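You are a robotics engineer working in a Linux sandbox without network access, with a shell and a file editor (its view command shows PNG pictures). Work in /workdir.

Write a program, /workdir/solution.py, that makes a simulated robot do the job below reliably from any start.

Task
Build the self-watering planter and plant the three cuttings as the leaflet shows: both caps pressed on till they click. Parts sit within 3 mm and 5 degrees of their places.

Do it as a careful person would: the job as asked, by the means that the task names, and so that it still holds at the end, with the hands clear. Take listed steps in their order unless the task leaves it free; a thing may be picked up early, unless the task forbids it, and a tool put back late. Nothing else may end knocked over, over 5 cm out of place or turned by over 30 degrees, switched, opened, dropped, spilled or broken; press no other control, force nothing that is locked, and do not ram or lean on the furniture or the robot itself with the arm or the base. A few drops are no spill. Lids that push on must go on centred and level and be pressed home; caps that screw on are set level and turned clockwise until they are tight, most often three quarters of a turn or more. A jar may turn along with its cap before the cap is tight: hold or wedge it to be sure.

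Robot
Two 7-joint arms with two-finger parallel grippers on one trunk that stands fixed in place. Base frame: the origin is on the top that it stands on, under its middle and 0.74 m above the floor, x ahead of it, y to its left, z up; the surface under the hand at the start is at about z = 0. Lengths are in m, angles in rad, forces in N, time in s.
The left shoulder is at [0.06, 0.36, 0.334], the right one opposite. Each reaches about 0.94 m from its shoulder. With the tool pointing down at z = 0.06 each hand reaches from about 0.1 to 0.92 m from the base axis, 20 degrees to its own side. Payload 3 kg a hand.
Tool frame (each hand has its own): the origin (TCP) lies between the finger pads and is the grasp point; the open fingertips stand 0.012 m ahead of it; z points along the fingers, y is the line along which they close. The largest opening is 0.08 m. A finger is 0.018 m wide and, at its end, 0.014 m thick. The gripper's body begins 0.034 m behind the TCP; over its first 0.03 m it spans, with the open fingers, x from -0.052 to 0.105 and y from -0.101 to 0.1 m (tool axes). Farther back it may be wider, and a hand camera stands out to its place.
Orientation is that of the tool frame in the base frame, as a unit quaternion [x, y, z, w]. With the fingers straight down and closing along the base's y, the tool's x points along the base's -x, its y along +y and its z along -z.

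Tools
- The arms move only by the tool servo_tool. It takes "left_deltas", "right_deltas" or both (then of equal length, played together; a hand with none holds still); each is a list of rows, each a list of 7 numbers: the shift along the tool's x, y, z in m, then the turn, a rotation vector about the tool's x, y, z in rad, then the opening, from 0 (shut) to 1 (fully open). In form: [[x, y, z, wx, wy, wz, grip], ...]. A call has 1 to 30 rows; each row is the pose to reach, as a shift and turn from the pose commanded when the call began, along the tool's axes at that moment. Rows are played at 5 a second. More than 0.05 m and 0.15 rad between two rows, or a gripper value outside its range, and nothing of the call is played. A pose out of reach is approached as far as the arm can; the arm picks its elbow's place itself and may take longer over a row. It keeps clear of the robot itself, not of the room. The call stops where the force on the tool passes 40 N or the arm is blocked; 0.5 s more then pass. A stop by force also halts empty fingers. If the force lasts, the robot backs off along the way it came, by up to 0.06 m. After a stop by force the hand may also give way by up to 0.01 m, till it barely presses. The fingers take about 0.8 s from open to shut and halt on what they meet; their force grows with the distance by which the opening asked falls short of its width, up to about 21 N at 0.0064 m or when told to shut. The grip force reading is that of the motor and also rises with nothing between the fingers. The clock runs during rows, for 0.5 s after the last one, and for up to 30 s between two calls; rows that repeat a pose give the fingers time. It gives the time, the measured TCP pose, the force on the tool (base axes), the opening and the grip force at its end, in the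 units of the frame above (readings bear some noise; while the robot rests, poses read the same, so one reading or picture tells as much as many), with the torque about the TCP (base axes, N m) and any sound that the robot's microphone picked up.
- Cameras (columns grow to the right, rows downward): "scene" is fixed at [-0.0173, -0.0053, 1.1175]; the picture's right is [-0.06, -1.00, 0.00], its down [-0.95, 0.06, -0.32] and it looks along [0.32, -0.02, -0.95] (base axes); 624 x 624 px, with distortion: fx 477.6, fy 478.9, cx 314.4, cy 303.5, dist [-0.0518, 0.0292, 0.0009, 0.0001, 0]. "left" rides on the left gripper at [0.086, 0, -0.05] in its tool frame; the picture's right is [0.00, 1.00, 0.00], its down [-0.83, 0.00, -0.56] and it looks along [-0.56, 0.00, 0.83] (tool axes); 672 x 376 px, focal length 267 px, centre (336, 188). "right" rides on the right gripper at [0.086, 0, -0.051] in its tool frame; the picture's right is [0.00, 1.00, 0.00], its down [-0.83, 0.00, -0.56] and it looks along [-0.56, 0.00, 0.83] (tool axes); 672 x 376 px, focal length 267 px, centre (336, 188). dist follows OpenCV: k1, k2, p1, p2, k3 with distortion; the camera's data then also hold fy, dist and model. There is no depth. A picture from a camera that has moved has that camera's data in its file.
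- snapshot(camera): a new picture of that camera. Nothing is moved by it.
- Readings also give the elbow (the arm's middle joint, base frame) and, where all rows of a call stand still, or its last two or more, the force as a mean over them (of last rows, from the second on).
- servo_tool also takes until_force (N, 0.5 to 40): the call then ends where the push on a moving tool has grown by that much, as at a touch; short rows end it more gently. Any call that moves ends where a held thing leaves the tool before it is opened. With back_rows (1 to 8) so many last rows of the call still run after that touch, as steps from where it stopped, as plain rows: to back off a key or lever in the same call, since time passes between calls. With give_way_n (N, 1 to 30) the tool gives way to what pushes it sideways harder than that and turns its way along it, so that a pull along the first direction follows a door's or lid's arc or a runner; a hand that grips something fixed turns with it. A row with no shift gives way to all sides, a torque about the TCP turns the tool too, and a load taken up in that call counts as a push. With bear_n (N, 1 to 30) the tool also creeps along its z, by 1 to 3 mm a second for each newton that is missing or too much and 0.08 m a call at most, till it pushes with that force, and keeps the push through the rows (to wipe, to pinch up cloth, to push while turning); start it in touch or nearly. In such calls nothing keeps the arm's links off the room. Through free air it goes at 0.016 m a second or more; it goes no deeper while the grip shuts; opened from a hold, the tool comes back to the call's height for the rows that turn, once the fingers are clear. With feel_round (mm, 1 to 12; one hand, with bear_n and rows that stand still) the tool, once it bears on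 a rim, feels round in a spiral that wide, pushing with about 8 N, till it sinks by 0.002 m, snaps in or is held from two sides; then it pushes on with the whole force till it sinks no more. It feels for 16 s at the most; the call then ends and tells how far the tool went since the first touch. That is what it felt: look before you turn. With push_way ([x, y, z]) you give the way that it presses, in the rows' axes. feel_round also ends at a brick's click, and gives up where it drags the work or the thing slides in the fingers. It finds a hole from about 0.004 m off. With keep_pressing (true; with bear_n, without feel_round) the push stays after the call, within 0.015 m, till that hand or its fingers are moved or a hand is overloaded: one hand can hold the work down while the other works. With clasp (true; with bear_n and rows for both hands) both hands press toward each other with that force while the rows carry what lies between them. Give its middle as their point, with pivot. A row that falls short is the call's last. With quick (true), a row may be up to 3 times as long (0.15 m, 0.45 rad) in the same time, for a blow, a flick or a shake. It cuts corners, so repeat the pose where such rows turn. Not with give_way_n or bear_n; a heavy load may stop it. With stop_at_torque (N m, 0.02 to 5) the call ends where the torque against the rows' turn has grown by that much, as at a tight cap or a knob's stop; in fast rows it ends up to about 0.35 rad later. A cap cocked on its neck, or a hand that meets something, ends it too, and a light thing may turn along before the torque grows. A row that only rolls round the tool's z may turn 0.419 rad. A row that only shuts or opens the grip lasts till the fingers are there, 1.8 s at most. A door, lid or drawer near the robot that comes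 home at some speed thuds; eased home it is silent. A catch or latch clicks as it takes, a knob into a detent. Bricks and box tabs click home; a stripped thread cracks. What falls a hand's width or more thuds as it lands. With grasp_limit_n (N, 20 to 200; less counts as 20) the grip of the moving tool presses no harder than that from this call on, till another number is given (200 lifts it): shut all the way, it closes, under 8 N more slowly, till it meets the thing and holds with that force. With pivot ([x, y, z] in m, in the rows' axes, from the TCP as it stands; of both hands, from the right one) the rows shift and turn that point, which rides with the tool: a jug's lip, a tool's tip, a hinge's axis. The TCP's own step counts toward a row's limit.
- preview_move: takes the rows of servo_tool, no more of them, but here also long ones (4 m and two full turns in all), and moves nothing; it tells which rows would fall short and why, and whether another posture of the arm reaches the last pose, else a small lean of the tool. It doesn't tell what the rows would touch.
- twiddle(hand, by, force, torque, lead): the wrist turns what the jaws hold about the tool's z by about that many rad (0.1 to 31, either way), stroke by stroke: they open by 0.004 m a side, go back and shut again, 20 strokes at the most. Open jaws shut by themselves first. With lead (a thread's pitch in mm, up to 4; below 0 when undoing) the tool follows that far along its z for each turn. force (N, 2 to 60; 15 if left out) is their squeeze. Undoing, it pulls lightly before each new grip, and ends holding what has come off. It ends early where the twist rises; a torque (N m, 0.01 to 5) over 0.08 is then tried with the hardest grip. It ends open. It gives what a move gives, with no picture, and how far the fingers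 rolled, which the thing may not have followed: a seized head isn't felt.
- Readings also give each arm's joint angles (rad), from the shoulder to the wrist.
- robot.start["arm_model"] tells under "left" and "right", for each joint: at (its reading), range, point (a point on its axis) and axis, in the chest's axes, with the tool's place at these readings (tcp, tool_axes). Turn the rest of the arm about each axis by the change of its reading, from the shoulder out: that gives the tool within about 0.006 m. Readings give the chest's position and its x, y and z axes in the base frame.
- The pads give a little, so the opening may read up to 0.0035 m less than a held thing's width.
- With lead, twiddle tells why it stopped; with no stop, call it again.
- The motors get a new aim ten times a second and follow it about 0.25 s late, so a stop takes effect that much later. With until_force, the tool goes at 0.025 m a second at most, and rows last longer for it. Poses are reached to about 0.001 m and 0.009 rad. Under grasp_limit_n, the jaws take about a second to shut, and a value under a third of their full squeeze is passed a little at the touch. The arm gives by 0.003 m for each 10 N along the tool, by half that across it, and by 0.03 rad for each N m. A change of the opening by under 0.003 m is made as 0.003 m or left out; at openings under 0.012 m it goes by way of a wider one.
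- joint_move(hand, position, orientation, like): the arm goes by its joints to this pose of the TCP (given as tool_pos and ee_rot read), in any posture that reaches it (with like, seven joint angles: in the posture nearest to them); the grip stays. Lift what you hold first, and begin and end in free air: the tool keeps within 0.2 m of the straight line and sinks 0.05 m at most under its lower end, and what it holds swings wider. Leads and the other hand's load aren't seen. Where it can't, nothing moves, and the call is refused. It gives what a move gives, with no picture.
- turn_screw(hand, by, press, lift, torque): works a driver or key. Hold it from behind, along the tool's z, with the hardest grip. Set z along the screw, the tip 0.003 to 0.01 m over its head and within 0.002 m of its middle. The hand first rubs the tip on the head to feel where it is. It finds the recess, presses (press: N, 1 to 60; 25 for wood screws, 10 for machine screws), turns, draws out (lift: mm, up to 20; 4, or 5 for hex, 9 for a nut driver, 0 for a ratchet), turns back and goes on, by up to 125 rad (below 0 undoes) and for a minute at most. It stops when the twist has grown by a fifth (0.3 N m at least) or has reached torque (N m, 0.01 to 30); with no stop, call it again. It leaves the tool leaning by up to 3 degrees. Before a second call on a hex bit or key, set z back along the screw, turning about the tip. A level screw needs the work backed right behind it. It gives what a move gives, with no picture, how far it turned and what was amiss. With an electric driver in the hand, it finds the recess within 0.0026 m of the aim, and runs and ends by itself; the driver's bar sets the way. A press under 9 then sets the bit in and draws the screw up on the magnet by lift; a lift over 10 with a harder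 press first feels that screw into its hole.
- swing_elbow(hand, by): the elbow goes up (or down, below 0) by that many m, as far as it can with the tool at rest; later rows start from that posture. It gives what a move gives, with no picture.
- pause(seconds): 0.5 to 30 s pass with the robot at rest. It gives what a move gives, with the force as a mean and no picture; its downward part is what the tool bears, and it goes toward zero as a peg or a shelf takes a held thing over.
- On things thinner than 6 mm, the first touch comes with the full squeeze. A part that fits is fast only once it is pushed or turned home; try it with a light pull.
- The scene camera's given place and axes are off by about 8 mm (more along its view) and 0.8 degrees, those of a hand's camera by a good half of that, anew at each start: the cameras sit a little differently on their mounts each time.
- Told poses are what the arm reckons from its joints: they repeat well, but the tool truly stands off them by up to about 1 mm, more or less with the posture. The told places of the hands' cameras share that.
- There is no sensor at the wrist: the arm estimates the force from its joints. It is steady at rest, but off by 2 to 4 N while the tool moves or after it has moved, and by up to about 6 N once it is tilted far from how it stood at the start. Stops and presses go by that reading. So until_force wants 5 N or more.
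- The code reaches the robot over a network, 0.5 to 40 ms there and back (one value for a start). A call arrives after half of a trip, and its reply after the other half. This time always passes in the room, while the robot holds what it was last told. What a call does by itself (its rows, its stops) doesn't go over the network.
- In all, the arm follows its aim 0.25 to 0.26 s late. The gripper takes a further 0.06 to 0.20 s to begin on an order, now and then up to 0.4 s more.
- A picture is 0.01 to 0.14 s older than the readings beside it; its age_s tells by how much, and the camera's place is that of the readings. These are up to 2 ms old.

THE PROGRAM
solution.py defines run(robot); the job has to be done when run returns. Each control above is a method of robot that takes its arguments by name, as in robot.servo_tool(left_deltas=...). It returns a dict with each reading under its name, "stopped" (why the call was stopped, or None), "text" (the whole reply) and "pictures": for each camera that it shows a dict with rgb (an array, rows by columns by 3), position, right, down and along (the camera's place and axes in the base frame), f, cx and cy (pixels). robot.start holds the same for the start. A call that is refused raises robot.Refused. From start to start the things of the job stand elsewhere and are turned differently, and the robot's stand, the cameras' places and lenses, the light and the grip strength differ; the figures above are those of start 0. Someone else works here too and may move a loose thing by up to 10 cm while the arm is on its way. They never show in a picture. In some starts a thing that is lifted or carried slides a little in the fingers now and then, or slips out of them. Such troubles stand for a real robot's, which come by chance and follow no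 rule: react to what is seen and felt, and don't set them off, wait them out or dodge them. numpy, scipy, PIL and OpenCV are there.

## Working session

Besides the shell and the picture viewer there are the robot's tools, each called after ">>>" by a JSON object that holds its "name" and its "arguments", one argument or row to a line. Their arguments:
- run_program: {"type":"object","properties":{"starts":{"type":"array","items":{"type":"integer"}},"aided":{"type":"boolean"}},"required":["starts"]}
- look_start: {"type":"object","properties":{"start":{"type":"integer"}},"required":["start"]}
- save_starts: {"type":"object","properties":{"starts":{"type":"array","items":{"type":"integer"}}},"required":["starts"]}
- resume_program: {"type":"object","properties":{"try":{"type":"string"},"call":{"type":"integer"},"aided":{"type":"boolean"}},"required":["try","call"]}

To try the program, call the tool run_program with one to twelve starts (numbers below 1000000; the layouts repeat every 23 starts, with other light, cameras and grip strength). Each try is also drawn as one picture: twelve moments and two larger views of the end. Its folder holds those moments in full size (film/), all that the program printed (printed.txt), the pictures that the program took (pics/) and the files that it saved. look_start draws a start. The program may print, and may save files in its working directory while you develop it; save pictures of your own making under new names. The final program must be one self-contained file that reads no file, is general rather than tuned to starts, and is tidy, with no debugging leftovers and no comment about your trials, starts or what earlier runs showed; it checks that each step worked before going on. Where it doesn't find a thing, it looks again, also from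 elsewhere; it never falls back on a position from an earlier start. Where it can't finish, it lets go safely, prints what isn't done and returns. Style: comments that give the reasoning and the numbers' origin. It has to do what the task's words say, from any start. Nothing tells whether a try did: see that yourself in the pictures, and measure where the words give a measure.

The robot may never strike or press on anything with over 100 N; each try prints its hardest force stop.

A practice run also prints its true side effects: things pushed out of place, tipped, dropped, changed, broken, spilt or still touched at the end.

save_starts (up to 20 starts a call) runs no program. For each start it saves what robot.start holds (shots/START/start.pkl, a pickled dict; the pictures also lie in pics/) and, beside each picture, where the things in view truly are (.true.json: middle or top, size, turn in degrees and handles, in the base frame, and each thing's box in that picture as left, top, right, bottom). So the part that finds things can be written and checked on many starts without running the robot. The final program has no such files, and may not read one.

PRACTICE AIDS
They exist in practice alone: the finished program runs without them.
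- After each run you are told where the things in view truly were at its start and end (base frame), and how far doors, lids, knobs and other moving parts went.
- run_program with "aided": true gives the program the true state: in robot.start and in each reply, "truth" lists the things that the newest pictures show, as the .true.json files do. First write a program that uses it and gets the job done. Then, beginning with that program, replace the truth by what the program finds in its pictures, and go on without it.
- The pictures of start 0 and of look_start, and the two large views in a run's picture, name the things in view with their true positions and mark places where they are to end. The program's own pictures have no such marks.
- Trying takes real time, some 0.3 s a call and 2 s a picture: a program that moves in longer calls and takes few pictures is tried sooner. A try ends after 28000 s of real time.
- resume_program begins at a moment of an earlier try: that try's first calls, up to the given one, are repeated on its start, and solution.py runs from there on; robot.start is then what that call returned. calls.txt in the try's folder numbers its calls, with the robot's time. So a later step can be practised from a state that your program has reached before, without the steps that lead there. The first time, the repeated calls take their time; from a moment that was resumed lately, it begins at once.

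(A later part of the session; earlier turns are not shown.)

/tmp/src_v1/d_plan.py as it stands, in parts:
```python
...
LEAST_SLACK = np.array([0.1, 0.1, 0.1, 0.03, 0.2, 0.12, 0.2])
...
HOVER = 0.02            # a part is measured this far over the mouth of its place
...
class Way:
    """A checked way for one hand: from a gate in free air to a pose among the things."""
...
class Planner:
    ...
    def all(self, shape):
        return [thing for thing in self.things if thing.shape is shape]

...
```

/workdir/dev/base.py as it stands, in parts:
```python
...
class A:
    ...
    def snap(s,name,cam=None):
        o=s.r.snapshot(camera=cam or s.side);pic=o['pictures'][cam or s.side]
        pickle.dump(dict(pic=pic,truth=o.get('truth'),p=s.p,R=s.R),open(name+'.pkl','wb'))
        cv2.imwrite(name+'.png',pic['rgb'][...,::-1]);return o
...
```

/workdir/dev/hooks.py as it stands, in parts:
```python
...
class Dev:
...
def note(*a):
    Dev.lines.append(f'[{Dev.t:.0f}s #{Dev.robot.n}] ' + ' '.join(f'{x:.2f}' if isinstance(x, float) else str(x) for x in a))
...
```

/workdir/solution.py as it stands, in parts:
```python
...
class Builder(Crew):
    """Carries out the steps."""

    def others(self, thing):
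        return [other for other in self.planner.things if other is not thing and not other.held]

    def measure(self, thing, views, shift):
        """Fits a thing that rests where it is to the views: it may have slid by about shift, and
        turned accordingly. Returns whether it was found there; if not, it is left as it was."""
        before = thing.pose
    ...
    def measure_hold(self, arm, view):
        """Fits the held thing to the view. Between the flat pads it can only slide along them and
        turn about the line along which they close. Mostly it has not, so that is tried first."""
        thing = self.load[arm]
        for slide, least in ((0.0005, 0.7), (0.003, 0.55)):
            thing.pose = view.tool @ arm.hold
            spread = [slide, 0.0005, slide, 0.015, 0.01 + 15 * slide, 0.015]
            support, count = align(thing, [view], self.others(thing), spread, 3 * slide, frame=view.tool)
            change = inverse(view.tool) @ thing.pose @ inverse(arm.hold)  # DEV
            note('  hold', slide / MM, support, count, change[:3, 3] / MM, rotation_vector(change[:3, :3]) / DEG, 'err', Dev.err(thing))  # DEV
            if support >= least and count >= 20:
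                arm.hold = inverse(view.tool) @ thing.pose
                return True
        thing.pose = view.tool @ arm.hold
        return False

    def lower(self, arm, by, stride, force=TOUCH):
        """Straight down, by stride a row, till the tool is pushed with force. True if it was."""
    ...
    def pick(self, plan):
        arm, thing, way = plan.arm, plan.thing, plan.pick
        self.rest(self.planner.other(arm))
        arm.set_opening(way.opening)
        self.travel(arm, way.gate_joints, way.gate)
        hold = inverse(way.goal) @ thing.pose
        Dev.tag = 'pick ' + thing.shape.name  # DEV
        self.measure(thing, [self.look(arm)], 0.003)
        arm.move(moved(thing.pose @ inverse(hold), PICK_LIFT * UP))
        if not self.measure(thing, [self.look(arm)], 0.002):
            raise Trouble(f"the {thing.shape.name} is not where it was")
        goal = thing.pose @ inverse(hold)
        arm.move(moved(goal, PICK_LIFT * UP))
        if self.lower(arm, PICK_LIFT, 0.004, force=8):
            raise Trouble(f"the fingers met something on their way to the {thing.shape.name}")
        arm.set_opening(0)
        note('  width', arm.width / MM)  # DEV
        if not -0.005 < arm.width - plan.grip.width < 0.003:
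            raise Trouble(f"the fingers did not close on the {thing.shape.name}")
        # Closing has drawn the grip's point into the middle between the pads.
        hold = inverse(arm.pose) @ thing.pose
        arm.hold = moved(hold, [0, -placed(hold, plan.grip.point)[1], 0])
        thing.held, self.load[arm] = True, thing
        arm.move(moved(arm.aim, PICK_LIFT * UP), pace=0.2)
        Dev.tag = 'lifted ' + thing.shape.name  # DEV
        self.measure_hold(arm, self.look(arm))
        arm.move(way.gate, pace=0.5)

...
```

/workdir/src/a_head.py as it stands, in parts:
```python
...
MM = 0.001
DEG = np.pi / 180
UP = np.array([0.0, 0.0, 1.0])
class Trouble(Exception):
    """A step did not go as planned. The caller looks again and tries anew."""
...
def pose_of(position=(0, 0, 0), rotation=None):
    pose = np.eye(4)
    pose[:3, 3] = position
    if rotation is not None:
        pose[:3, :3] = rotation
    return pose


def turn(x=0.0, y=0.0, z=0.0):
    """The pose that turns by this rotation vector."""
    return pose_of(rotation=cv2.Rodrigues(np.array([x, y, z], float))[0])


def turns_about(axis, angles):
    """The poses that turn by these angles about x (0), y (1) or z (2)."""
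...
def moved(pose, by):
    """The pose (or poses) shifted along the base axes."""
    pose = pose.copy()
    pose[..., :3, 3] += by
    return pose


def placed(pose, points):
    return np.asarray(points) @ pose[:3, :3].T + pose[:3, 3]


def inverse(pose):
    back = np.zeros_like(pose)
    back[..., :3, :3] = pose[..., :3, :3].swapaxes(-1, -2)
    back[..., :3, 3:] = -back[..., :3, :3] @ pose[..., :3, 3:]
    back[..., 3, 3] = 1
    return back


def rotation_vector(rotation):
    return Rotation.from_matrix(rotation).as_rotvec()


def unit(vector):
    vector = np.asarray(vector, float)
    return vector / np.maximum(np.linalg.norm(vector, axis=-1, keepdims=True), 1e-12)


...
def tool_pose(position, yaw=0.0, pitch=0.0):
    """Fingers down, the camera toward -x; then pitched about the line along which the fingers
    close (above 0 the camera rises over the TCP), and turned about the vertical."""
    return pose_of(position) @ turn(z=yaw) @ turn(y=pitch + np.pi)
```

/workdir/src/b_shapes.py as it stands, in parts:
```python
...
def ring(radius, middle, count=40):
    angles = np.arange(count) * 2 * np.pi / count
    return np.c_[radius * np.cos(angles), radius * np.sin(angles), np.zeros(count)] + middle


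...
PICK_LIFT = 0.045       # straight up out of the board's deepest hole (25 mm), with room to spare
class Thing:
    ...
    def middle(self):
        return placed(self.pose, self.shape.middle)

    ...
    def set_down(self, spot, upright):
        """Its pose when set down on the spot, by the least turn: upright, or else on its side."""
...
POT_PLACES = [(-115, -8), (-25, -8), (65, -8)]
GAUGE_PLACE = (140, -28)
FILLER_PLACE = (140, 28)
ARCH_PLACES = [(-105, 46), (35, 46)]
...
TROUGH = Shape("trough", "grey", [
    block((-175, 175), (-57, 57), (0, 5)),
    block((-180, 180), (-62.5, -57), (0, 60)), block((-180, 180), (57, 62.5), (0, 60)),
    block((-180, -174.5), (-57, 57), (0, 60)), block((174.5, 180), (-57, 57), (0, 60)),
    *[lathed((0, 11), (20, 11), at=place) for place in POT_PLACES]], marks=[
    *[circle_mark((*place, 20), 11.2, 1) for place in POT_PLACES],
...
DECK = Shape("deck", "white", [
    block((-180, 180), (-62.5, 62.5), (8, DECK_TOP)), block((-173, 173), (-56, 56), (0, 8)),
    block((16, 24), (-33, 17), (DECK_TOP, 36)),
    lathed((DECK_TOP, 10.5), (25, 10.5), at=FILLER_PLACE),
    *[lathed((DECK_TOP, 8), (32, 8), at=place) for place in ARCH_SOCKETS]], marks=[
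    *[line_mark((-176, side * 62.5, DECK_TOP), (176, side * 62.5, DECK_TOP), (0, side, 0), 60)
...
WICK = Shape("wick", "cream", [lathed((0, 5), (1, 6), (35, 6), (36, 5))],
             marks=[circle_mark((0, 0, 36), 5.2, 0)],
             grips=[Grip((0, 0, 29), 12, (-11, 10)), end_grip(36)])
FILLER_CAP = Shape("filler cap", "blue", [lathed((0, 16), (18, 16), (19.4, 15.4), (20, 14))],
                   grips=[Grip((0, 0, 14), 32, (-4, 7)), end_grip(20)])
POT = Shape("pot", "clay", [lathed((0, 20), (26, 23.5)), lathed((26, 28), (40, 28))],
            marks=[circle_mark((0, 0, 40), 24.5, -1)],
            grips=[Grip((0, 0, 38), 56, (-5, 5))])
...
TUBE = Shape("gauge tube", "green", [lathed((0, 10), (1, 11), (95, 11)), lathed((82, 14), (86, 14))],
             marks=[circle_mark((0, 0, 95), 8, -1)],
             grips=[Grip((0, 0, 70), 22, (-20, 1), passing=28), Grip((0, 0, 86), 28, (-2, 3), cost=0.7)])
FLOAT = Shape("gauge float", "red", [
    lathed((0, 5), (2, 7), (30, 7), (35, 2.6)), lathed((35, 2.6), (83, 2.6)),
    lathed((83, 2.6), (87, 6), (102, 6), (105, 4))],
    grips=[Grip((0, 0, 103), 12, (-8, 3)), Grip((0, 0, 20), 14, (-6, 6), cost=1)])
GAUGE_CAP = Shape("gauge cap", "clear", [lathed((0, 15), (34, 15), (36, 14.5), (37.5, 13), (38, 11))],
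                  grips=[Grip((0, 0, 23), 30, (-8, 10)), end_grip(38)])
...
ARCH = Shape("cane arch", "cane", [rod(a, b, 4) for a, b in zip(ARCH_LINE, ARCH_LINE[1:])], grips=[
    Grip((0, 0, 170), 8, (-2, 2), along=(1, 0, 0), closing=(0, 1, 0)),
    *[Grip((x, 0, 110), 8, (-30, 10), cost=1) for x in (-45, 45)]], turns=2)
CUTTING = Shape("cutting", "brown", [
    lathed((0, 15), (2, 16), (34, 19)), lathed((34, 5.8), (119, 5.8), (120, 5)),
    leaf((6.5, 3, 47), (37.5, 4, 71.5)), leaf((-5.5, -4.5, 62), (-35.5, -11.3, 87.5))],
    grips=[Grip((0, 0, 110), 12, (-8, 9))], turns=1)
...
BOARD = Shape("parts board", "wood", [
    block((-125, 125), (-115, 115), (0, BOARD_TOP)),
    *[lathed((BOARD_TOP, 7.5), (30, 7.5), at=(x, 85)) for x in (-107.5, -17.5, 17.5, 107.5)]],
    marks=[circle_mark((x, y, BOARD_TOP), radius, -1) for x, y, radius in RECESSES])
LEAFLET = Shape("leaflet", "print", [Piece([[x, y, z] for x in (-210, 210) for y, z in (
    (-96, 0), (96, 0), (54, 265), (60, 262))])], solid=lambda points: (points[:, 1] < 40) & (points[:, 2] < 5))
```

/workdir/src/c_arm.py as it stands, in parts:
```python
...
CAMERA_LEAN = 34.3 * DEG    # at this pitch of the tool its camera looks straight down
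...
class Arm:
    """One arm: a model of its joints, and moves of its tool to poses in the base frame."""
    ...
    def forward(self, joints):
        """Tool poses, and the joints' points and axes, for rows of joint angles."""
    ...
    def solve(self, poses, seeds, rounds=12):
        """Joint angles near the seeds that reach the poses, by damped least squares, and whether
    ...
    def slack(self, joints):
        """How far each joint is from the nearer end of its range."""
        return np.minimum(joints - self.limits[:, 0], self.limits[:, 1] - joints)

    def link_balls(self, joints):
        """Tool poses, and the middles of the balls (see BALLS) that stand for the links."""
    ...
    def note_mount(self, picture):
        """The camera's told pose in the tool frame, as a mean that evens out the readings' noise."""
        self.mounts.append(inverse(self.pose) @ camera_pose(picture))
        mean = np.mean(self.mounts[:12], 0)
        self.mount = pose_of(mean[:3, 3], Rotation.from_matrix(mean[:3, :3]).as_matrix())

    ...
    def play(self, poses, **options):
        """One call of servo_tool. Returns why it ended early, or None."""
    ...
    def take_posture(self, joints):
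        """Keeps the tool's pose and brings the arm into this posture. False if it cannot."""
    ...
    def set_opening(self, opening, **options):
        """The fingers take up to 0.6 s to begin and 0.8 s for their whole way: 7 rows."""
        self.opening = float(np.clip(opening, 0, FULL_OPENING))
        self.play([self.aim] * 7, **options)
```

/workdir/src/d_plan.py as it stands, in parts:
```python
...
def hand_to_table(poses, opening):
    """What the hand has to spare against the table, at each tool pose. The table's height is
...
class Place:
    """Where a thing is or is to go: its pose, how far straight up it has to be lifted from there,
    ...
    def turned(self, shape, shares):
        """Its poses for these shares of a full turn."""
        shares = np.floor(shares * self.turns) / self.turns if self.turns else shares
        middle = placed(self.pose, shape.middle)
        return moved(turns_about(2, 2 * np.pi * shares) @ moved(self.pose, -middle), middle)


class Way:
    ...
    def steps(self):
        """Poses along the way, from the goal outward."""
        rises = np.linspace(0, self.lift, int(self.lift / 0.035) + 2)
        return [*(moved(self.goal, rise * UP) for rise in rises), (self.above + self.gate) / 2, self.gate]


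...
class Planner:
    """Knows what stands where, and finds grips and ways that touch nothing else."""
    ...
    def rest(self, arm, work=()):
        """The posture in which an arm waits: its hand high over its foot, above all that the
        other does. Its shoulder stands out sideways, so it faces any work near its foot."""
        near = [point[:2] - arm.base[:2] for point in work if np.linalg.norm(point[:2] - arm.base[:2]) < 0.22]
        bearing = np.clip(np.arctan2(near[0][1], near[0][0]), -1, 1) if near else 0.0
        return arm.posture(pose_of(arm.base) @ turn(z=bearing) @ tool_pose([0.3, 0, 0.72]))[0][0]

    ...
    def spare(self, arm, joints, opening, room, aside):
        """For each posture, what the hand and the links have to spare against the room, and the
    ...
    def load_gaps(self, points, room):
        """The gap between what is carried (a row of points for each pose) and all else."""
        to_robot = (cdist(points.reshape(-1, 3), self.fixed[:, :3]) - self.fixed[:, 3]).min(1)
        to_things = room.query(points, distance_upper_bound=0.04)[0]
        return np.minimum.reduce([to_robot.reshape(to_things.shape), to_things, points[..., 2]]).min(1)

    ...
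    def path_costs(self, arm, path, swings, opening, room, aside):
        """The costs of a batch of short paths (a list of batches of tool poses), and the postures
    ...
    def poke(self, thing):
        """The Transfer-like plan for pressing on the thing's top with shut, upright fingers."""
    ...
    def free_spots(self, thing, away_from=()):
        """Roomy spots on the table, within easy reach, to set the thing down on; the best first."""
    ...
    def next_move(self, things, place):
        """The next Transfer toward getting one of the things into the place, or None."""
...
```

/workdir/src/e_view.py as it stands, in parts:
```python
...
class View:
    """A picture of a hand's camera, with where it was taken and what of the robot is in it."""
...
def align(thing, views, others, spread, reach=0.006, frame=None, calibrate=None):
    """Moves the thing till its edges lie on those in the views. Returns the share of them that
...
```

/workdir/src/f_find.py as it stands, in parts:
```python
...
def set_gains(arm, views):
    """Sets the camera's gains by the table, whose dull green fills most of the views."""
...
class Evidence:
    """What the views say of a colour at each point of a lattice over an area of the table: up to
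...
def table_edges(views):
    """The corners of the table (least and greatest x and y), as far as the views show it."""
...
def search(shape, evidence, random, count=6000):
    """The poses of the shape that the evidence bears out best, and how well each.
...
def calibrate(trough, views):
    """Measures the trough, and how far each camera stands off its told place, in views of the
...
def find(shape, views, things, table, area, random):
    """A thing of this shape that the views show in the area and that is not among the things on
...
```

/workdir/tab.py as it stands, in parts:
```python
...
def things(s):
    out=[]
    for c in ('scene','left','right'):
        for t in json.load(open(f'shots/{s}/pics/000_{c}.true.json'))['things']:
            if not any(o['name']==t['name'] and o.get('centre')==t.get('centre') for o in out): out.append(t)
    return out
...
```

```bash
cd /workdir; cp src/g_crew.py dev/old_g_crew.txt; cp src/h_job.py dev/old_h_job.txt
cat > /tmp/g_crew.py <<'EOF'


# ----------------------------------------------------------------------------- moving and looking

# Large things are looked for first: once on the map, they explain what they hide.
THINGS = [TROUGH, BOARD, DECK, LEAFLET, *[ARCH] * 2, *[POT] * 3, TUBE, FLOAT, FILLER_CAP,
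          *[CUTTING] * 3, *[WICK] * 3, GAUGE_CAP]
SAFE_HEIGHT = 0.2       # the hands stay over the tallest part (an arch, 0.18) while one is lost
# Views of the trough from above and from four sides: the camera's place from the trough's middle,
# and the tool's yaw and pitch in degrees. They are for the left hand; the right one mirrors them.
TROUGH_VIEWS = [(0, 0, 0.32, 0, 34), (-0.1, -0.05, 0.3, 0, 8), (0, -0.13, 0.3, 50, 15),
                (0, 0.13, 0.3, -50, 15), (0.09, 0, 0.33, 0, 50)]


class Crew:
    """The two arms at work: they travel, look, and keep the planner's map up to date."""

    def __init__(self, robot):
        self.robot = robot
        self.arms = [Arm(robot, "left"), Arm(robot, "right")]
        self.planner = Planner(self.arms)
        self.random = self.planner.random
        self.planner.things = self.things = [Thing(shape, pose_of(-UP)) for shape in THINGS]
        self.trough = self.things[0]
        for thing in self.things:
            thing.lost, thing.sure = True, False

    def others(self, thing=None):
        """The things, besides this one, that rest in known places."""
        return [other for other in self.things if not (other is thing or other.held or other.lost)]

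    def travel(self, arm, joints, pose=None):
        """Through free air to this posture, in which the tool has this pose."""
        skins = [arm.load.shape.skin] if arm.load else []
        route = self.planner.route(arm, joints, [placed(arm.hold, skin[::len(skin) // 250 + 1]) for skin in skins])
        if route is None:
            raise Trouble(f"the {arm.side} arm finds no free way")
        poses = list(arm.forward(route)[0])
        poses[-1] = poses[-1] if pose is None else pose
        arm.move(*poses, pace=0.7 if arm.load else 1.0)
        # The controller picks the elbow's place itself. The plan holds only for the planned one.
        if np.abs(arm.joints - joints).max() > 0.15:
            note('  posture', arm.side, (arm.joints - joints) / DEG)  # DEV
            arm.take_posture(joints)
            arm.move(poses[-1])

    def stand_aside(self, arm, joints):
        if np.abs(arm.joints - joints).max() > 0.15:
            self.travel(arm, joints)

    def rise(self, arm, height):
        """Brings the TCP up to this height, as straight as the room allows."""
        pose = moved(arm.aim, (height - arm.aim[2, 3]) * UP)
        joints, reached = arm.solve(pose, arm.joints)
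        if height > arm.aim[2, 3] + 0.01 and reached[0] and (arm.slack(joints) > LEAST_SLACK).all():
            if self.planner.spare(arm, joints, arm.width, self.planner.room(), self.planner.other(arm).joints).min() > 0:
                self.travel(arm, joints[0], pose)

    # -- taking pictures

    def look(self, arm):
        """A new view. Things that it shows to be gone from their places are marked as lost."""
        picture = self.robot.snapshot(camera=arm.side)["pictures"][arm.side]
        arm.note_mount(picture)
        other = self.planner.other(arm)
        balls = np.vstack([self.planner.fixed, np.c_[arm.link_balls(arm.joints)[1][0], Arm.BALLS][:8],
                           np.c_[other.link_balls(other.joints)[1][0], Arm.BALLS]])
        view = View(arm, picture, balls, arm.load)
        for thing in self.others():
            thing.lost = thing.sure and view.misses(thing)
            if thing.lost: note('  MISSED', thing.shape.name, thing.middle / MM, Dev.err(thing))  # DEV
        return view

    def look_from(self, arms, cameras, costs=0.0):
        """The view from the best of these poses that one of the arms gets to, in a list; an empty
        one if none does. The poses have the camera's position and the tool's axes."""
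        room, plans = self.planner.room(), []
        for arm in arms:
            tools = cameras @ pose_of(-arm.mount[:3, 3])
            aside = self.planner.rest(self.planner.other(arm), tools[:1, :3, 3])
            more, joints = self.planner.path_costs(arm, [tools], 0.0, arm.width + 0.01, room, aside)
            if any(thing.lost for thing in self.things):
                more += UNFIT * (hand_to_table(moved(tools, -SAFE_HEIGHT * UP), arm.width) < 0)
            more += costs + 0.1 * np.abs(joints - arm.joints).max(1) + 0.5 * np.linalg.norm(tools[0, :3, 3] - arm.pose[:3, 3])
            plans.append((more.min(), arm, aside, joints[more.argmin()], tools[more.argmin()]))
        cost, arm, aside, joints, pose = min(plans, key=lambda plan: plan[0])
        if cost >= UNFIT:
            note('  no view', cameras[0, :3, 3] / MM, cost)  # DEV
            return []
        self.stand_aside(self.planner.other(arm), aside)
        self.travel(arm, joints, pose)
        return [self.look(arm)]

    def look_at(self, target, offset, thing=None):
        """A view of the target, where the thing is, from about this far off it (see look_from)."""
        count = 500
        strays = self.random.normal(size=(count, 3)) * np.linspace(0, 0.4, count)[:, None]
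        sights = strays * np.linalg.norm(offset) - offset
        # The fingers fill the picture's foot, so the target is kept toward its head.
        yaws, nods = self.random.uniform([-np.pi, -0.4], [np.pi, 0.15], (count, 2)).T
        ahead, aside, up = (unit(sights)[:, None] @ turns_about(2, yaws)[:, :3, :3])[:, 0].T
        pitches = CAMERA_LEAN - np.arctan2(ahead, -up) + nods
        lines = target - np.linspace(0.15, 1, 18)[:, None] * sights[:, None]
        hidden = self.planner.load_gaps(lines, self.planner.room([thing])) < 0.01
        costs = 10 * np.sum(strays ** 2, 1) + (aside / 0.5) ** 4 + 0.5 * pitches ** 2 + 5 * hidden
        return self.look_from(self.arms, moved(turns_about(2, yaws) @ turns_about(1, pitches + np.pi), target - sights), costs)

    def look_round(self, target, radius, height, count, thing=None):
        """Views of the target from so many places on a circle over it."""
        offsets = placed(turn(z=self.random.uniform(0, 2 * np.pi)), ring(radius, height * UP, count))
        return [view for offset in offsets for view in self.look_at(target, offset, thing)]

    def sweep(self):
        """Views of the whole table, each time from other places. One takes in about 0.4 x 0.7 m."""
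        xs, ys = (np.linspace(low + 0.1, high - 0.1, count) for (low, high), count in zip(self.planner.table.T, (3, 5)))
        return [view for k, y in enumerate(ys) for x in xs[::1 - 2 * (k % 2)]
                for view in self.look_round(np.array([x, y, 0.02]), 0.1, 0.33, 1)]

    # -- the map

    def survey(self):
        """Photographs the table, calibrates the cameras and looks for all things."""
        def rows(arm, ys):
            """The near row looks back to the robot's feet, the far one out to the table's edge."""
            poses = [tool_pose([x, y * np.sign(arm.base[1]), 0.45], 0, pitch * DEG) for k, y in enumerate(ys)
                     for x, pitch in ((0.47, 20), (0.33, 45))[::1 - 2 * (k % 2)]]
            return [view for pose in poses for view in self.look_from([arm], pose[None])]

        Dev.tag = 'survey'  # DEV
        for arm in self.arms:
            self.rise(arm, 0.4)
        views = []
        for arm in self.arms:
            own = rows(arm, (0.38, 0.12))
            set_gains(arm, own)
            views += own
        # Walls may stand close behind the table, and 0.15 m from its ends.
        self.planner.table = table_edges(views)
        self.planner.fence = self.planner.table + [[-0.35, -0.15], [0.025, 0.15]]
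        for arm in self.arms[::-1]:
            outer = abs(self.planner.table[int(arm.base[1] > 0), 1]) - 0.08
            views += rows(arm, [min(outer, 0.64)] * bool(outer > 0.48))
        self.planner.table = table_edges(views)
        note('table', self.planner.table.ravel() / MM)  # DEV

        for _ in range(3):
            evidence = Evidence(views, TROUGH.colour, [], self.planner.table, self.planner.table, 0.07)
            for self.trough.pose, _ in list(search(TROUGH, evidence, self.random))[:1]:
                Dev.tag = 'calib'  # DEV
                close = [view for arm in self.arms for side in np.sign(arm.base[1:2])
                         for x, y, z, yaw, pitch in TROUGH_VIEWS for view in self.look_from([arm], tool_pose(
                             self.trough.pose[:3, 3] + [x, side * y, z], side * yaw * DEG, pitch * DEG)[None])]
                support = calibrate(self.trough, close)
                note('calib', support, [a.camera_error[:3, 3] / MM for a in self.arms], self.trough.pose[:3, 3] / MM)  # DEV
                if support > 0.6:
                    self.trough.lost, self.trough.sure, self.trough.fitted = False, True, True
                    return self.find_lost(views + close, self.planner.table)
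            views += self.sweep()
        raise Trouble("the trough is not to be found")

    def shift(self, thing, pose):
        """Gives a thing its new pose. All that is fitted in the planter goes along with the trough
        or the deck."""
        change = pose @ inverse(thing.pose)
        for other in self.things:
            if other is thing or (other.fitted and thing.fitted and thing.shape.large):
                other.pose, other.lost = change @ other.pose, False

    def find_lost(self, views, area):
        for thing in self.things:
            found = thing.lost and find(thing.shape, views, self.others(thing), self.planner.table, area, self.random)
            if found:
                self.shift(thing, found.pose)
                thing.sure = found.sure
            if found is not False: note('find', thing.shape.name, found and (found.middle / MM).round(), found and found.sure, Dev.top(), found and Dev.err(thing))  # DEV

    def inspect(self, thing):
        """Measures a thing anew in close views from all sides. If it is not there, it is lost."""
        Dev.tag = 'inspect ' + thing.shape.name  # DEV
        distance = 0.09 + thing.shape.extent
        views = self.look_round(thing.middle, 0.75 * distance, distance, 5, thing)
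        area = thing.middle[:2] + np.array([[-1], [1]]) * (thing.shape.extent + 0.03)
        found = find(thing.shape, views, self.others(thing), self.planner.table, area, self.random)
        thing.pose, thing.sure, thing.lost = (found or thing).pose, bool(found), not found
        note('inspect', thing.shape.name, len(views), found and (found.middle / MM).round(), Dev.top(), Dev.err(thing))  # DEV
        return views

    def update_map(self):
        """Finds what is lost: round the place where it surely was, or else all over the table.
        Then takes a close look at what has been seen only vaguely."""
        sweeps = 0
        for _ in range(3 * len(self.things)):
            lost = [thing for thing in self.things if thing.lost]
            vague = [thing for thing in self.things if not thing.sure]
            if not lost and not vague:
                return
            if not lost:
                self.inspect(vague[0])
                continue
            for arm in self.arms:
                self.rise(arm, SAFE_HEIGHT + 0.06)
            if lost[0].sure:
                Dev.tag = 'near ' + lost[0].shape.name  # DEV
                lost[0].sure, spot = False, lost[0].middle * [1, 1, 0] + 0.02 * UP
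                area = spot[:2] + np.array([[-1], [1]]) * (lost[0].shape.extent + 0.2)
                self.find_lost(self.look_round(spot, 0.13, 0.3, 4, lost[0]), area)
            elif sweeps < 3:
                Dev.tag = 'sweep'  # DEV
                sweeps += 1
                self.find_lost(self.sweep(), self.planner.table)
            else:
                break
        raise Trouble(f"the {(lost + vague)[0].shape.name} is not to be found")

    def measure(self, thing, views, slide):
        """Fits a thing that rests where it is to the views: it may have slid by about slide, and
        turned accordingly. False if they show that it is not there."""
        spin = slide / max(thing.shape.extent, 0.02) * bool(thing.shape.turns or thing.shape.large or not thing.standing)
        trial, others = Thing(thing.shape, thing.pose), self.others(thing)
        support, count = align(trial, views, others, [slide, slide, 0, 0, 0, spin], 0.002 + 1.5 * slide)
        colour = colour_shown(trial, views, others)
        note('  measure', thing.shape.name, support, count, colour, (trial.pose - thing.pose)[:3, 3] / MM, 'err', Dev.err(trial))  # DEV
        there = support > 0.45 and colour > 0.15
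        if there and count >= 20:
            self.shift(thing, trial.pose)
        return there or count < 20
EOF
cat > /tmp/h_job.py <<'EOF'


# ----------------------------------------------------------------------------- the job

class Step:
    """One part's place: at this point (mm) in the frame of the thing that the step base has fitted.
    From where the part first meets its hole or neck it sinks by sink; from above all round it, by
    depth."""

    def __init__(self, shape, base, at, sink=0, depth=None):
        self.shape, self.base, self.at = shape, base, np.array(at) * MM
        self.sink, self.lift = sink * MM, (depth or sink) * MM + HOVER
        self.thing = None

    @property
    def seat(self):
        base = self.base.thing.pose if self.base.thing else self.base.seat
        return base @ pose_of(self.at)

    @property
    def place(self):
        return Place(self.seat, self.lift, self.shape.turns)


def leaflet_steps(trough):
    """The steps in the leaflet's order. A cutting's lower leaf points to the end with the gauge."""
    start = Step(TROUGH, None, (0, 0, 0))
    start.thing = trough
    deck = Step(DECK, start, (0, 0, 53), sink=7)
    pots = [Step(POT, deck, (*place, -13), sink=25) for place in POT_PLACES]
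    tube = Step(TUBE, deck, (*GAUGE_PLACE, -45), sink=57)
    return [*[Step(WICK, start, (*place, 8), sink=12, depth=52) for place in POT_PLACES],
            deck, Step(FILLER_CAP, deck, (*FILLER_PLACE, 14), sink=11), *pots,
            tube, Step(FLOAT, tube, (0, 0, 4), sink=91), Step(GAUGE_CAP, tube, (0, 0, 87), sink=8, depth=22),
            *[Step(ARCH, deck, (*place, 12), sink=20) for place in ARCH_PLACES],
            *[Step(CUTTING, pot, (0, 0, 4), sink=36) for pot in pots]]


CAPS = (FILLER_CAP, GAUGE_CAP)
TOUCH = 6                           # N; the force reading strays by up to 4 N while the tool moves
HOME, HOME_TURN = 0.003, 4 * DEG    # the task allows 3 mm and 5 degrees


def nearest_pose(place, shape, pose):
    """Of the poses that the thing may have in the place, the one that is turned least from this."""
    if place.turns:
        poses = place.turned(shape, (np.arange(place.turns) + 0.5) / place.turns)
    else:
        poses = place.turned(shape, np.arange(1440) / 1440)
    return poses[np.sum(poses[:, :3, :3] * pose[:3, :3], (1, 2)).argmax()]


def gap_between(a, b):
    """How far apart two poses are, and by what angle."""
    return np.linalg.norm(a[:3, 3] - b[:3, 3]), np.linalg.norm(rotation_vector(a[:3, :3].T @ b[:3, :3]))


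class Builder(Crew):
    """Carries out the steps."""

    def __init__(self, robot):
        super().__init__(robot)
        self.steps = leaflet_steps(self.trough)
        self.weighed = []       # parts for which an early move has been considered

    # -- handling

    def enter(self, arm, way, aside):
        self.stand_aside(self.planner.other(arm), aside)
        self.travel(arm, way.gate_joints, way.gate)
        arm.way = way

    def lift(self, arm):
        """Straight up to the top of the hand's way."""
        arm.move(moved(arm.aim, max(arm.way.above[2, 3] - arm.aim[2, 3], 0.001) * UP), pace=0.25)

    def leave(self, arm):
        """Up and out of the hand's way, into free air."""
        if arm.aim[2, 3] < arm.way.above[2, 3] - 0.003:
            self.lift(arm)
        way, arm.way = arm.way, None
        arm.move(way.gate, pace=0.5)

    def measure_hold(self, arm, view):
        """Fits the held thing to the view. Between the flat pads it can only slide along them and
        turn about the line along which they close. Mostly it has not, so a larger slide has to fit
        clearly better. False if none fits."""
        thing, trials = arm.load, []
        for slide, handicap in ((0.0005, 0), (0.003, 0.08), (0.007, 0.15)):
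            thing.pose = view.tool @ arm.hold
            spread = [slide, 0.0005, slide, 0.015, 0.01 + 15 * slide, 0.015]
            support, count = align(thing, [view], self.others(), spread, 0.001 + 2 * slide, frame=view.tool)
            change = inverse(view.tool) @ thing.pose @ inverse(arm.hold)  # DEV
            note('  hold', slide / MM, support, count, change[:3, 3] / MM, rotation_vector(change[:3, :3]) / DEG, 'err', Dev.err(thing))  # DEV
            trials.append((support * (count >= 20) - handicap, inverse(view.tool) @ thing.pose))
            if trials[-1][0] > 0.8:
                break
        support, hold = max(trials, key=lambda trial: trial[0])
        arm.hold = hold if support > 0.4 else arm.hold
        thing.pose = view.tool @ arm.hold
        return support > 0.4

    def pick(self, plan):
        """Takes the thing. It is measured from three heights on the way, as it may have been moved."""
        arm, thing, way = plan.arm, plan.thing, plan.pick
        expected = thing.pose

        def goal(slide):
            thing.lost = not self.measure(thing, [self.look(arm)], slide) or gap_between(thing.pose, expected)[0] > 0.012
            if any(other.lost for other in self.things):
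                raise Trouble("something is not where it was")
            return thing.pose @ inverse(expected) @ way.goal

        Dev.tag = 'pick ' + thing.shape.name  # DEV
        self.stand_aside(self.planner.other(arm), plan.aside)
        arm.set_opening(plan.grip.openings[0])
        self.enter(arm, way, plan.aside)
        arm.move(moved(goal(0.003), way.lift * UP))
        arm.move(moved(goal(0.002), way.lift * UP))
        if arm.lower(way.lift, 0.004, TOUCH + 2):
            thing.sure = False
            raise Trouble(f"the fingers met something on their way to the {thing.shape.name}")
        goal(0.001)
        # 20 N is the gentlest grip that there is; 200 lifts the limit.
        arm.set_opening(0, grasp_limit_n=20 if thing.shape is CUTTING else 200)
        note('  width', arm.width / MM)  # DEV
        if not -0.005 < arm.width - plan.grip.width < 0.003:    # the pads give by up to 3.5 mm
            thing.sure = False
            raise Trouble(f"the fingers did not close on the {thing.shape.name}")
        # Closing has drawn the grip's point into the middle between the pads.
        hold = inverse(arm.pose) @ thing.pose
        arm.hold = moved(hold, [0, -placed(hold, plan.grip.point)[1], 0])
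        arm.load, arm.grip, arm.origin, thing.held = thing, plan.grip, Place(thing.pose, thing.lift), True
        self.lift(arm)
        Dev.tag = 'lifted ' + thing.shape.name  # DEV
        self.measure_hold(arm, self.look(arm))
        self.leave(arm)

    def put(self, arm, way, place, step=None):
        """Sets the held thing into the place, which is the step's if there is one, and lets go."""
        thing, sink = arm.load, step.sink if step else 0.005
        planned = way.goal
        self.enter(arm, way, self.planner.other(arm).joints)
        for _ in range(3):
            # The part and its place are measured in the same pictures, so that errors cancel.
            Dev.tag = 'hover ' + thing.shape.name  # DEV
            arm.move(way.above, pace=0.5)
            for height in (sink + 0.008, sink + 0.003):
                view = self.look(arm)
                self.measure_hold(arm, view)
                if step and (step.base.thing.lost or not self.measure(step.base.thing, [view], 0.001)):
                    step.base.thing.lost = True
                    raise Trouble(f"the {step.base.shape.name} is not where it was")
                goal = nearest_pose(step.place if step else place, thing.shape, planned @ arm.hold) @ inverse(arm.hold)
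                if not self.planner.allows(arm, goal, arm.grip.openings[1]):
                    raise Trouble(f"the {thing.shape.name} has slid too far in the fingers")
                arm.move(moved(goal, (arm.aim[2, 3] - goal[2, 3]) * UP), moved(goal, height * UP), pace=0.15)
            arm.snapped = False
            if self.feed(arm, goal, sink, step):
                break
            self.lift(arm)
        else:
            raise Trouble(f"the {thing.shape.name} does not go into its place")
        arm.set_opening(arm.grip.openings[1])
        thing.pose, thing.lift = goal @ arm.hold, max(way.lift, PICK_LIFT)
        arm.load, thing.held = None, False
        self.lift(arm)
        Dev.tag = 'left ' + thing.shape.name  # DEV
        view = self.look(arm)
        thing.sure = self.sits(thing, step, [view]) if step else self.measure(thing, [view], 0.002)
        note('  TRUE', Dev.rec(thing))  # DEV
        self.leave(arm)

    def feed(self, arm, goal, sink, step):
        """Lowers the held thing, from just over its hole, till it bears. True if it is then home.
        Where it stops short, it stands on the rim, and the hand feels round for the hole."""
        def height():
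            return arm.pose[2, 3] - goal[2, 3]

        touched = arm.lower(0.006, 0.001, TOUCH) or arm.lower(sink + 0.003, 0.0015, TOUCH)
        note('  fed', touched, (arm.pose - goal)[:3, 3] / MM, arm.force)  # DEV
        if step and height() > HOME:
            arm.play([arm.aim] * 3, bear_n=8, feel_round=3, push_way=(-arm.aim[2, :3]).tolist())
            note('  felt', (arm.pose - goal)[:3, 3] / MM, arm.force)  # DEV
        if not step or height() < HOME:
            return True
        # It may have slid up between the fingers, or down.
        hold = arm.hold
        self.measure_hold(arm, self.look(arm))
        return (arm.pose @ arm.hold - goal @ hold)[2, 3] < HOME

    def sits(self, thing, step, views):
        """Whether the views show the thing in the step's place. Sideways its hole holds it."""
        seat, others = nearest_pose(step.place, thing.shape, thing.pose), self.others(thing)
        trial = Thing(thing.shape, seat)
        spin = 0.002 / thing.shape.extent * bool(thing.shape.turns)
        support, count = align(trial, views, others, [0.001, 0.001, 0.002, 0, 0, spin], 0.004)
        colour = colour_shown(trial, views, others)
        distance, angle = gap_between(trial.pose, seat)
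        note('  sits', thing.shape.name, support, count, colour, (trial.pose - seat)[:3, 3] / MM, angle / DEG, 'err', Dev.err(trial))  # DEV
        return count < 20 or (support > 0.45 and colour > 0.15 and distance < HOME and angle < HOME_TURN)

    def press(self, cap):
        """Presses the cap with the shut fingertips, harder each time, till it is heard to snap."""
        plan = self.planner.poke(cap)
        if not plan:
            raise Trouble(f"no hand gets onto the {cap.shape.name}")
        arm, way = plan.arm, plan.pick
        Dev.tag = 'press ' + cap.shape.name  # DEV
        self.stand_aside(self.planner.other(arm), plan.aside)
        arm.set_opening(0)
        self.enter(arm, way, plan.aside)
        before = cap.pose
        self.measure(cap, [self.look(arm)], 0.001)
        arm.move(moved(way.above, (cap.pose - before)[:3, 3]), pace=0.3)
        arm.snapped = False
        # The arm gives 3 mm for each 10 N and stops 0.25 s late, so longer strides press harder.
        arm.lower(way.lift + 0.004, 0.002, TOUCH)
        note('  touch', (arm.pose - way.goal)[:3, 3] / MM, arm.force)  # DEV
        for force, stride in ((15, 0.001), (25, 0.001), (35, 0.001), (40, 0.002)):
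            if not arm.snapped:
                arm.lower(0.016, stride, force)
                note('  pressed', force, (arm.pose - way.goal)[:3, 3] / MM, arm.force, arm.snapped)  # DEV
                self.lift(arm)
        self.leave(arm)
        if not arm.snapped:
            raise Trouble(f"the {cap.shape.name} did not click")

    # -- when something has gone wrong

    def set_aside(self, arm):
        """Puts the held thing on a free spot or back where it was. If there is no such way, it is
        lowered where it is till it bears."""
        thing = arm.load
        thing.pose = arm.pose @ arm.hold
        places = [Place(thing.set_down(spot, upright), HOVER, 0) for upright in (thing.standing, False)
                  for spot in self.planner.free_spots(thing) if thing.shape.stands or not upright]
        for place in places + [arm.origin] if thing.shape.stands else [arm.origin] + places:
            way = self.planner.way_down(arm, place)
            if way:
                return self.put(arm, way, place)
        arm.way = Way(arm.aim, 0)
        arm.lower(arm.aim[2, 3], 0.004, TOUCH)
        arm.set_opening(arm.grip.openings[0])
        self.mislay(arm)

    def mislay(self, arm):
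        """Notes that the hand's load has left it and lies somewhere below."""
        thing, arm.load = arm.load, None
        thing.pose = arm.pose @ arm.hold
        thing.pose = moved(thing.pose, -thing.bottom * UP)
        thing.held, thing.lost, thing.sure, thing.lift = False, True, True, PICK_LIFT

    def recover(self):
        """Brings both hands, empty, into free air."""
        for arm in self.arms:
            for _ in range(4):
                try:
                    if arm.load and arm.width < arm.grip.width - 0.005:
                        self.mislay(arm)
                    if arm.way and not arm.load and arm.opening == 0 < arm.width - 0.002:
                        arm.set_opening(arm.width + 0.012)
                    if arm.way:
                        self.leave(arm)
                    if arm.load:
                        self.set_aside(arm)
                except Trouble as trouble:
                    self.report(trouble)

    def report(self, trouble):
        print(f"Trouble: {trouble}.")
        note('TROUBLE', trouble)  # DEV
        if isinstance(trouble, Slip) and trouble.arm.load:
            self.mislay(trouble.arm)

    # -- the steps

    def early_move(self):
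        """Parts that stand close to the trough may be hemmed in once the planter has grown. The
        Transfer that takes the next such part away while that is easy; or None."""
        planter = [Thing(step.shape, step.seat) for step in self.steps]
        shapes = [step.shape for step in self.steps]
        for thing in self.things:
            beside = (np.abs(placed(inverse(self.trough.pose), thing.middle)[:2]) < [0.33, 0.21]).all()
            if beside and thing.shape.stands and not (thing.fitted or thing.shape is DECK or thing in self.weighed):
                first = shapes.index(thing.shape)
                gone = [other for other in self.things if other.shape in shapes[:first]]
                move = self.planner.early_move(thing, self.steps[first].place,
                                               planter[:first + shapes.count(thing.shape) - 1], gone)
                self.weighed.append(thing)
                if move:
                    return move
        return None

    def advance(self, step):
        """One move toward getting the step done."""
        self.update_map()
        place = step.place
        loose = [thing for thing in self.planner.all(step.shape) if not thing.fitted]
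        for thing in loose:
            distance, angle = gap_between(thing.pose, nearest_pose(place, step.shape, thing.pose))
            if distance < HOME and angle < HOME_TURN:
                if step.shape in CAPS and not any(arm.snapped for arm in self.arms):
                    self.press(thing)
                thing.pose = thing.pose if step.shape.turns else place.pose
                step.thing, thing.fitted = thing, True
                return
        plan = (step.shape is DECK and self.early_move()) or self.planner.next_move(loose, place)
        if not plan:
            loose[0].sure = False
            raise Trouble(f"no grip is to be had on the {step.shape.name}")
        note('PLAN', plan.thing.shape.name, plan.arm.side, plan.thing.middle / MM, 'g', plan.thing.shape.grips.index(plan.grip), Dev.pit(plan.pick), Dev.pit(plan.put), plan.cost, plan.place is place or plan.place.pose[:3, 3] / MM)  # DEV
        for arm in self.arms:
            arm.snapped = False
        self.pick(plan)
        self.put(plan.arm, plan.put, plan.place, step if plan.place is place else None)

    def fit(self, step):
        troubles = 0
        for _ in range(24):
            try:
                self.advance(step)
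            except Trouble as trouble:
                troubles += 1
                self.report(trouble)
                self.recover()
            if step.thing or troubles > 6:
                break
        return bool(step.thing)

    def build(self):
        self.survey()
        return all(self.fit(step) for step in self.steps)

    def finish(self):
        """Leaves the hands empty and clear, and tells what is not done."""
        self.recover()
        for arm in self.arms:
            try:
                self.stand_aside(arm, self.planner.rest(arm))
            except Trouble as trouble:
                self.report(trouble)
        left = [step.shape.name for step in self.steps if not step.thing]
        print(f"Not done: {', '.join(left)}." if left else "The planter is built and planted.")


def run(robot):
    builder = Builder(robot)
    Dev.things = lambda: builder.things  # DEV
    try:
        builder.build()
    except (Trouble, robot.Refused) as trouble:
        builder.report(trouble)
    builder.finish()
EOF
cat /tmp/s1.txt /tmp/s2.txt; ps aux | grep t_find | head -3
```

```text
1 78s gauge float[ 235. -190.   58.] d[-1.   2.7 -5.5] ax0 y-0.0 1.69/0.45@234,-187,52/0 1.67/0.35@233,-188,58/0
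   gauge cap[113. 641.  15.] d[ 3.5 -6.3  4. ] ax90 y0.0 1.05/0.26@116,634,19/0 1.05/0.27@115,640,23/48
2 92s gauge cap[190. 631.  15.] d[-1.5 -5.2  2. ] ax161 y-0.0 1.19/0.32@188,625,16/83 1.17/0.32@186,628,16/96
3 73s 
4 78s leaflet[665.  70. 132.] d[-19.4 -13.    0. ] ax0 y2.8 2.04/0.67@645,56,132/0
   wick[ 112. -235.   18.] d[-5.  -3.3  0.7] ax17 y-0.0 1.93/0.61@106,-238,18/17 1.88/0.60@105,-240,18/26
11 75s leaflet[665.  70. 132.] d[-13.  -57.4   0. ] ax0 y-1.5 2.11/0.72@651,12,132/0
   cutting[  57. -211.   60.] d[0.4 1.9 0. ] ax0 y50.0 1.49/0.34@57,-209,60/0 1.16/0.31@25,-238,16/95
12 82s leaflet[665. -30. 132.] d[-26.9  15.2   0. ] ax0 y2.0 2.02/0.71@638,-14,132/0
   wick[ 256. -195.   17.] d[ 1.  -2.2  1.3] ax22 y-0.0 1.44/0.38@257,-197,18/153 1.44/0.38@256,-198,18/26
13 84s deck[316. 409.  18.] d[-90.2 -11.3   0. ] ax0 y-0.1 1.93/0.62@225,397,18/0 1.63/0.62@233,398,18/0
   leaflet[665.  70. 132.] d[  1.3 -14.2   0. ] ax0 y0.1 1.91/0.62@666,55,132/0
14 91s cutting[  75. -152.   60.] d[-0.   0.5  0. ] ax0 y36.3 1.64/0.37@74,-151,60/0 0.94/0.36@74,-151,59/167
   wick[  22. -166.   18.] d[-14.7 -11.4   0. ] ax0 y0.0 1.85/0.47@7,-177,18/0 1.75/0.47@7,-177,18/179
   gauge cap[193. 591.  15.] d[-0.6 -2.9  0.3] ax179 y0.0 1.17/0.24@192,588,15/91 1.15/0.31@192,592,19/0
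agent     4528  0.0  0.0   4320  2672 ?        S    00:28   0:00 grep t_find
```

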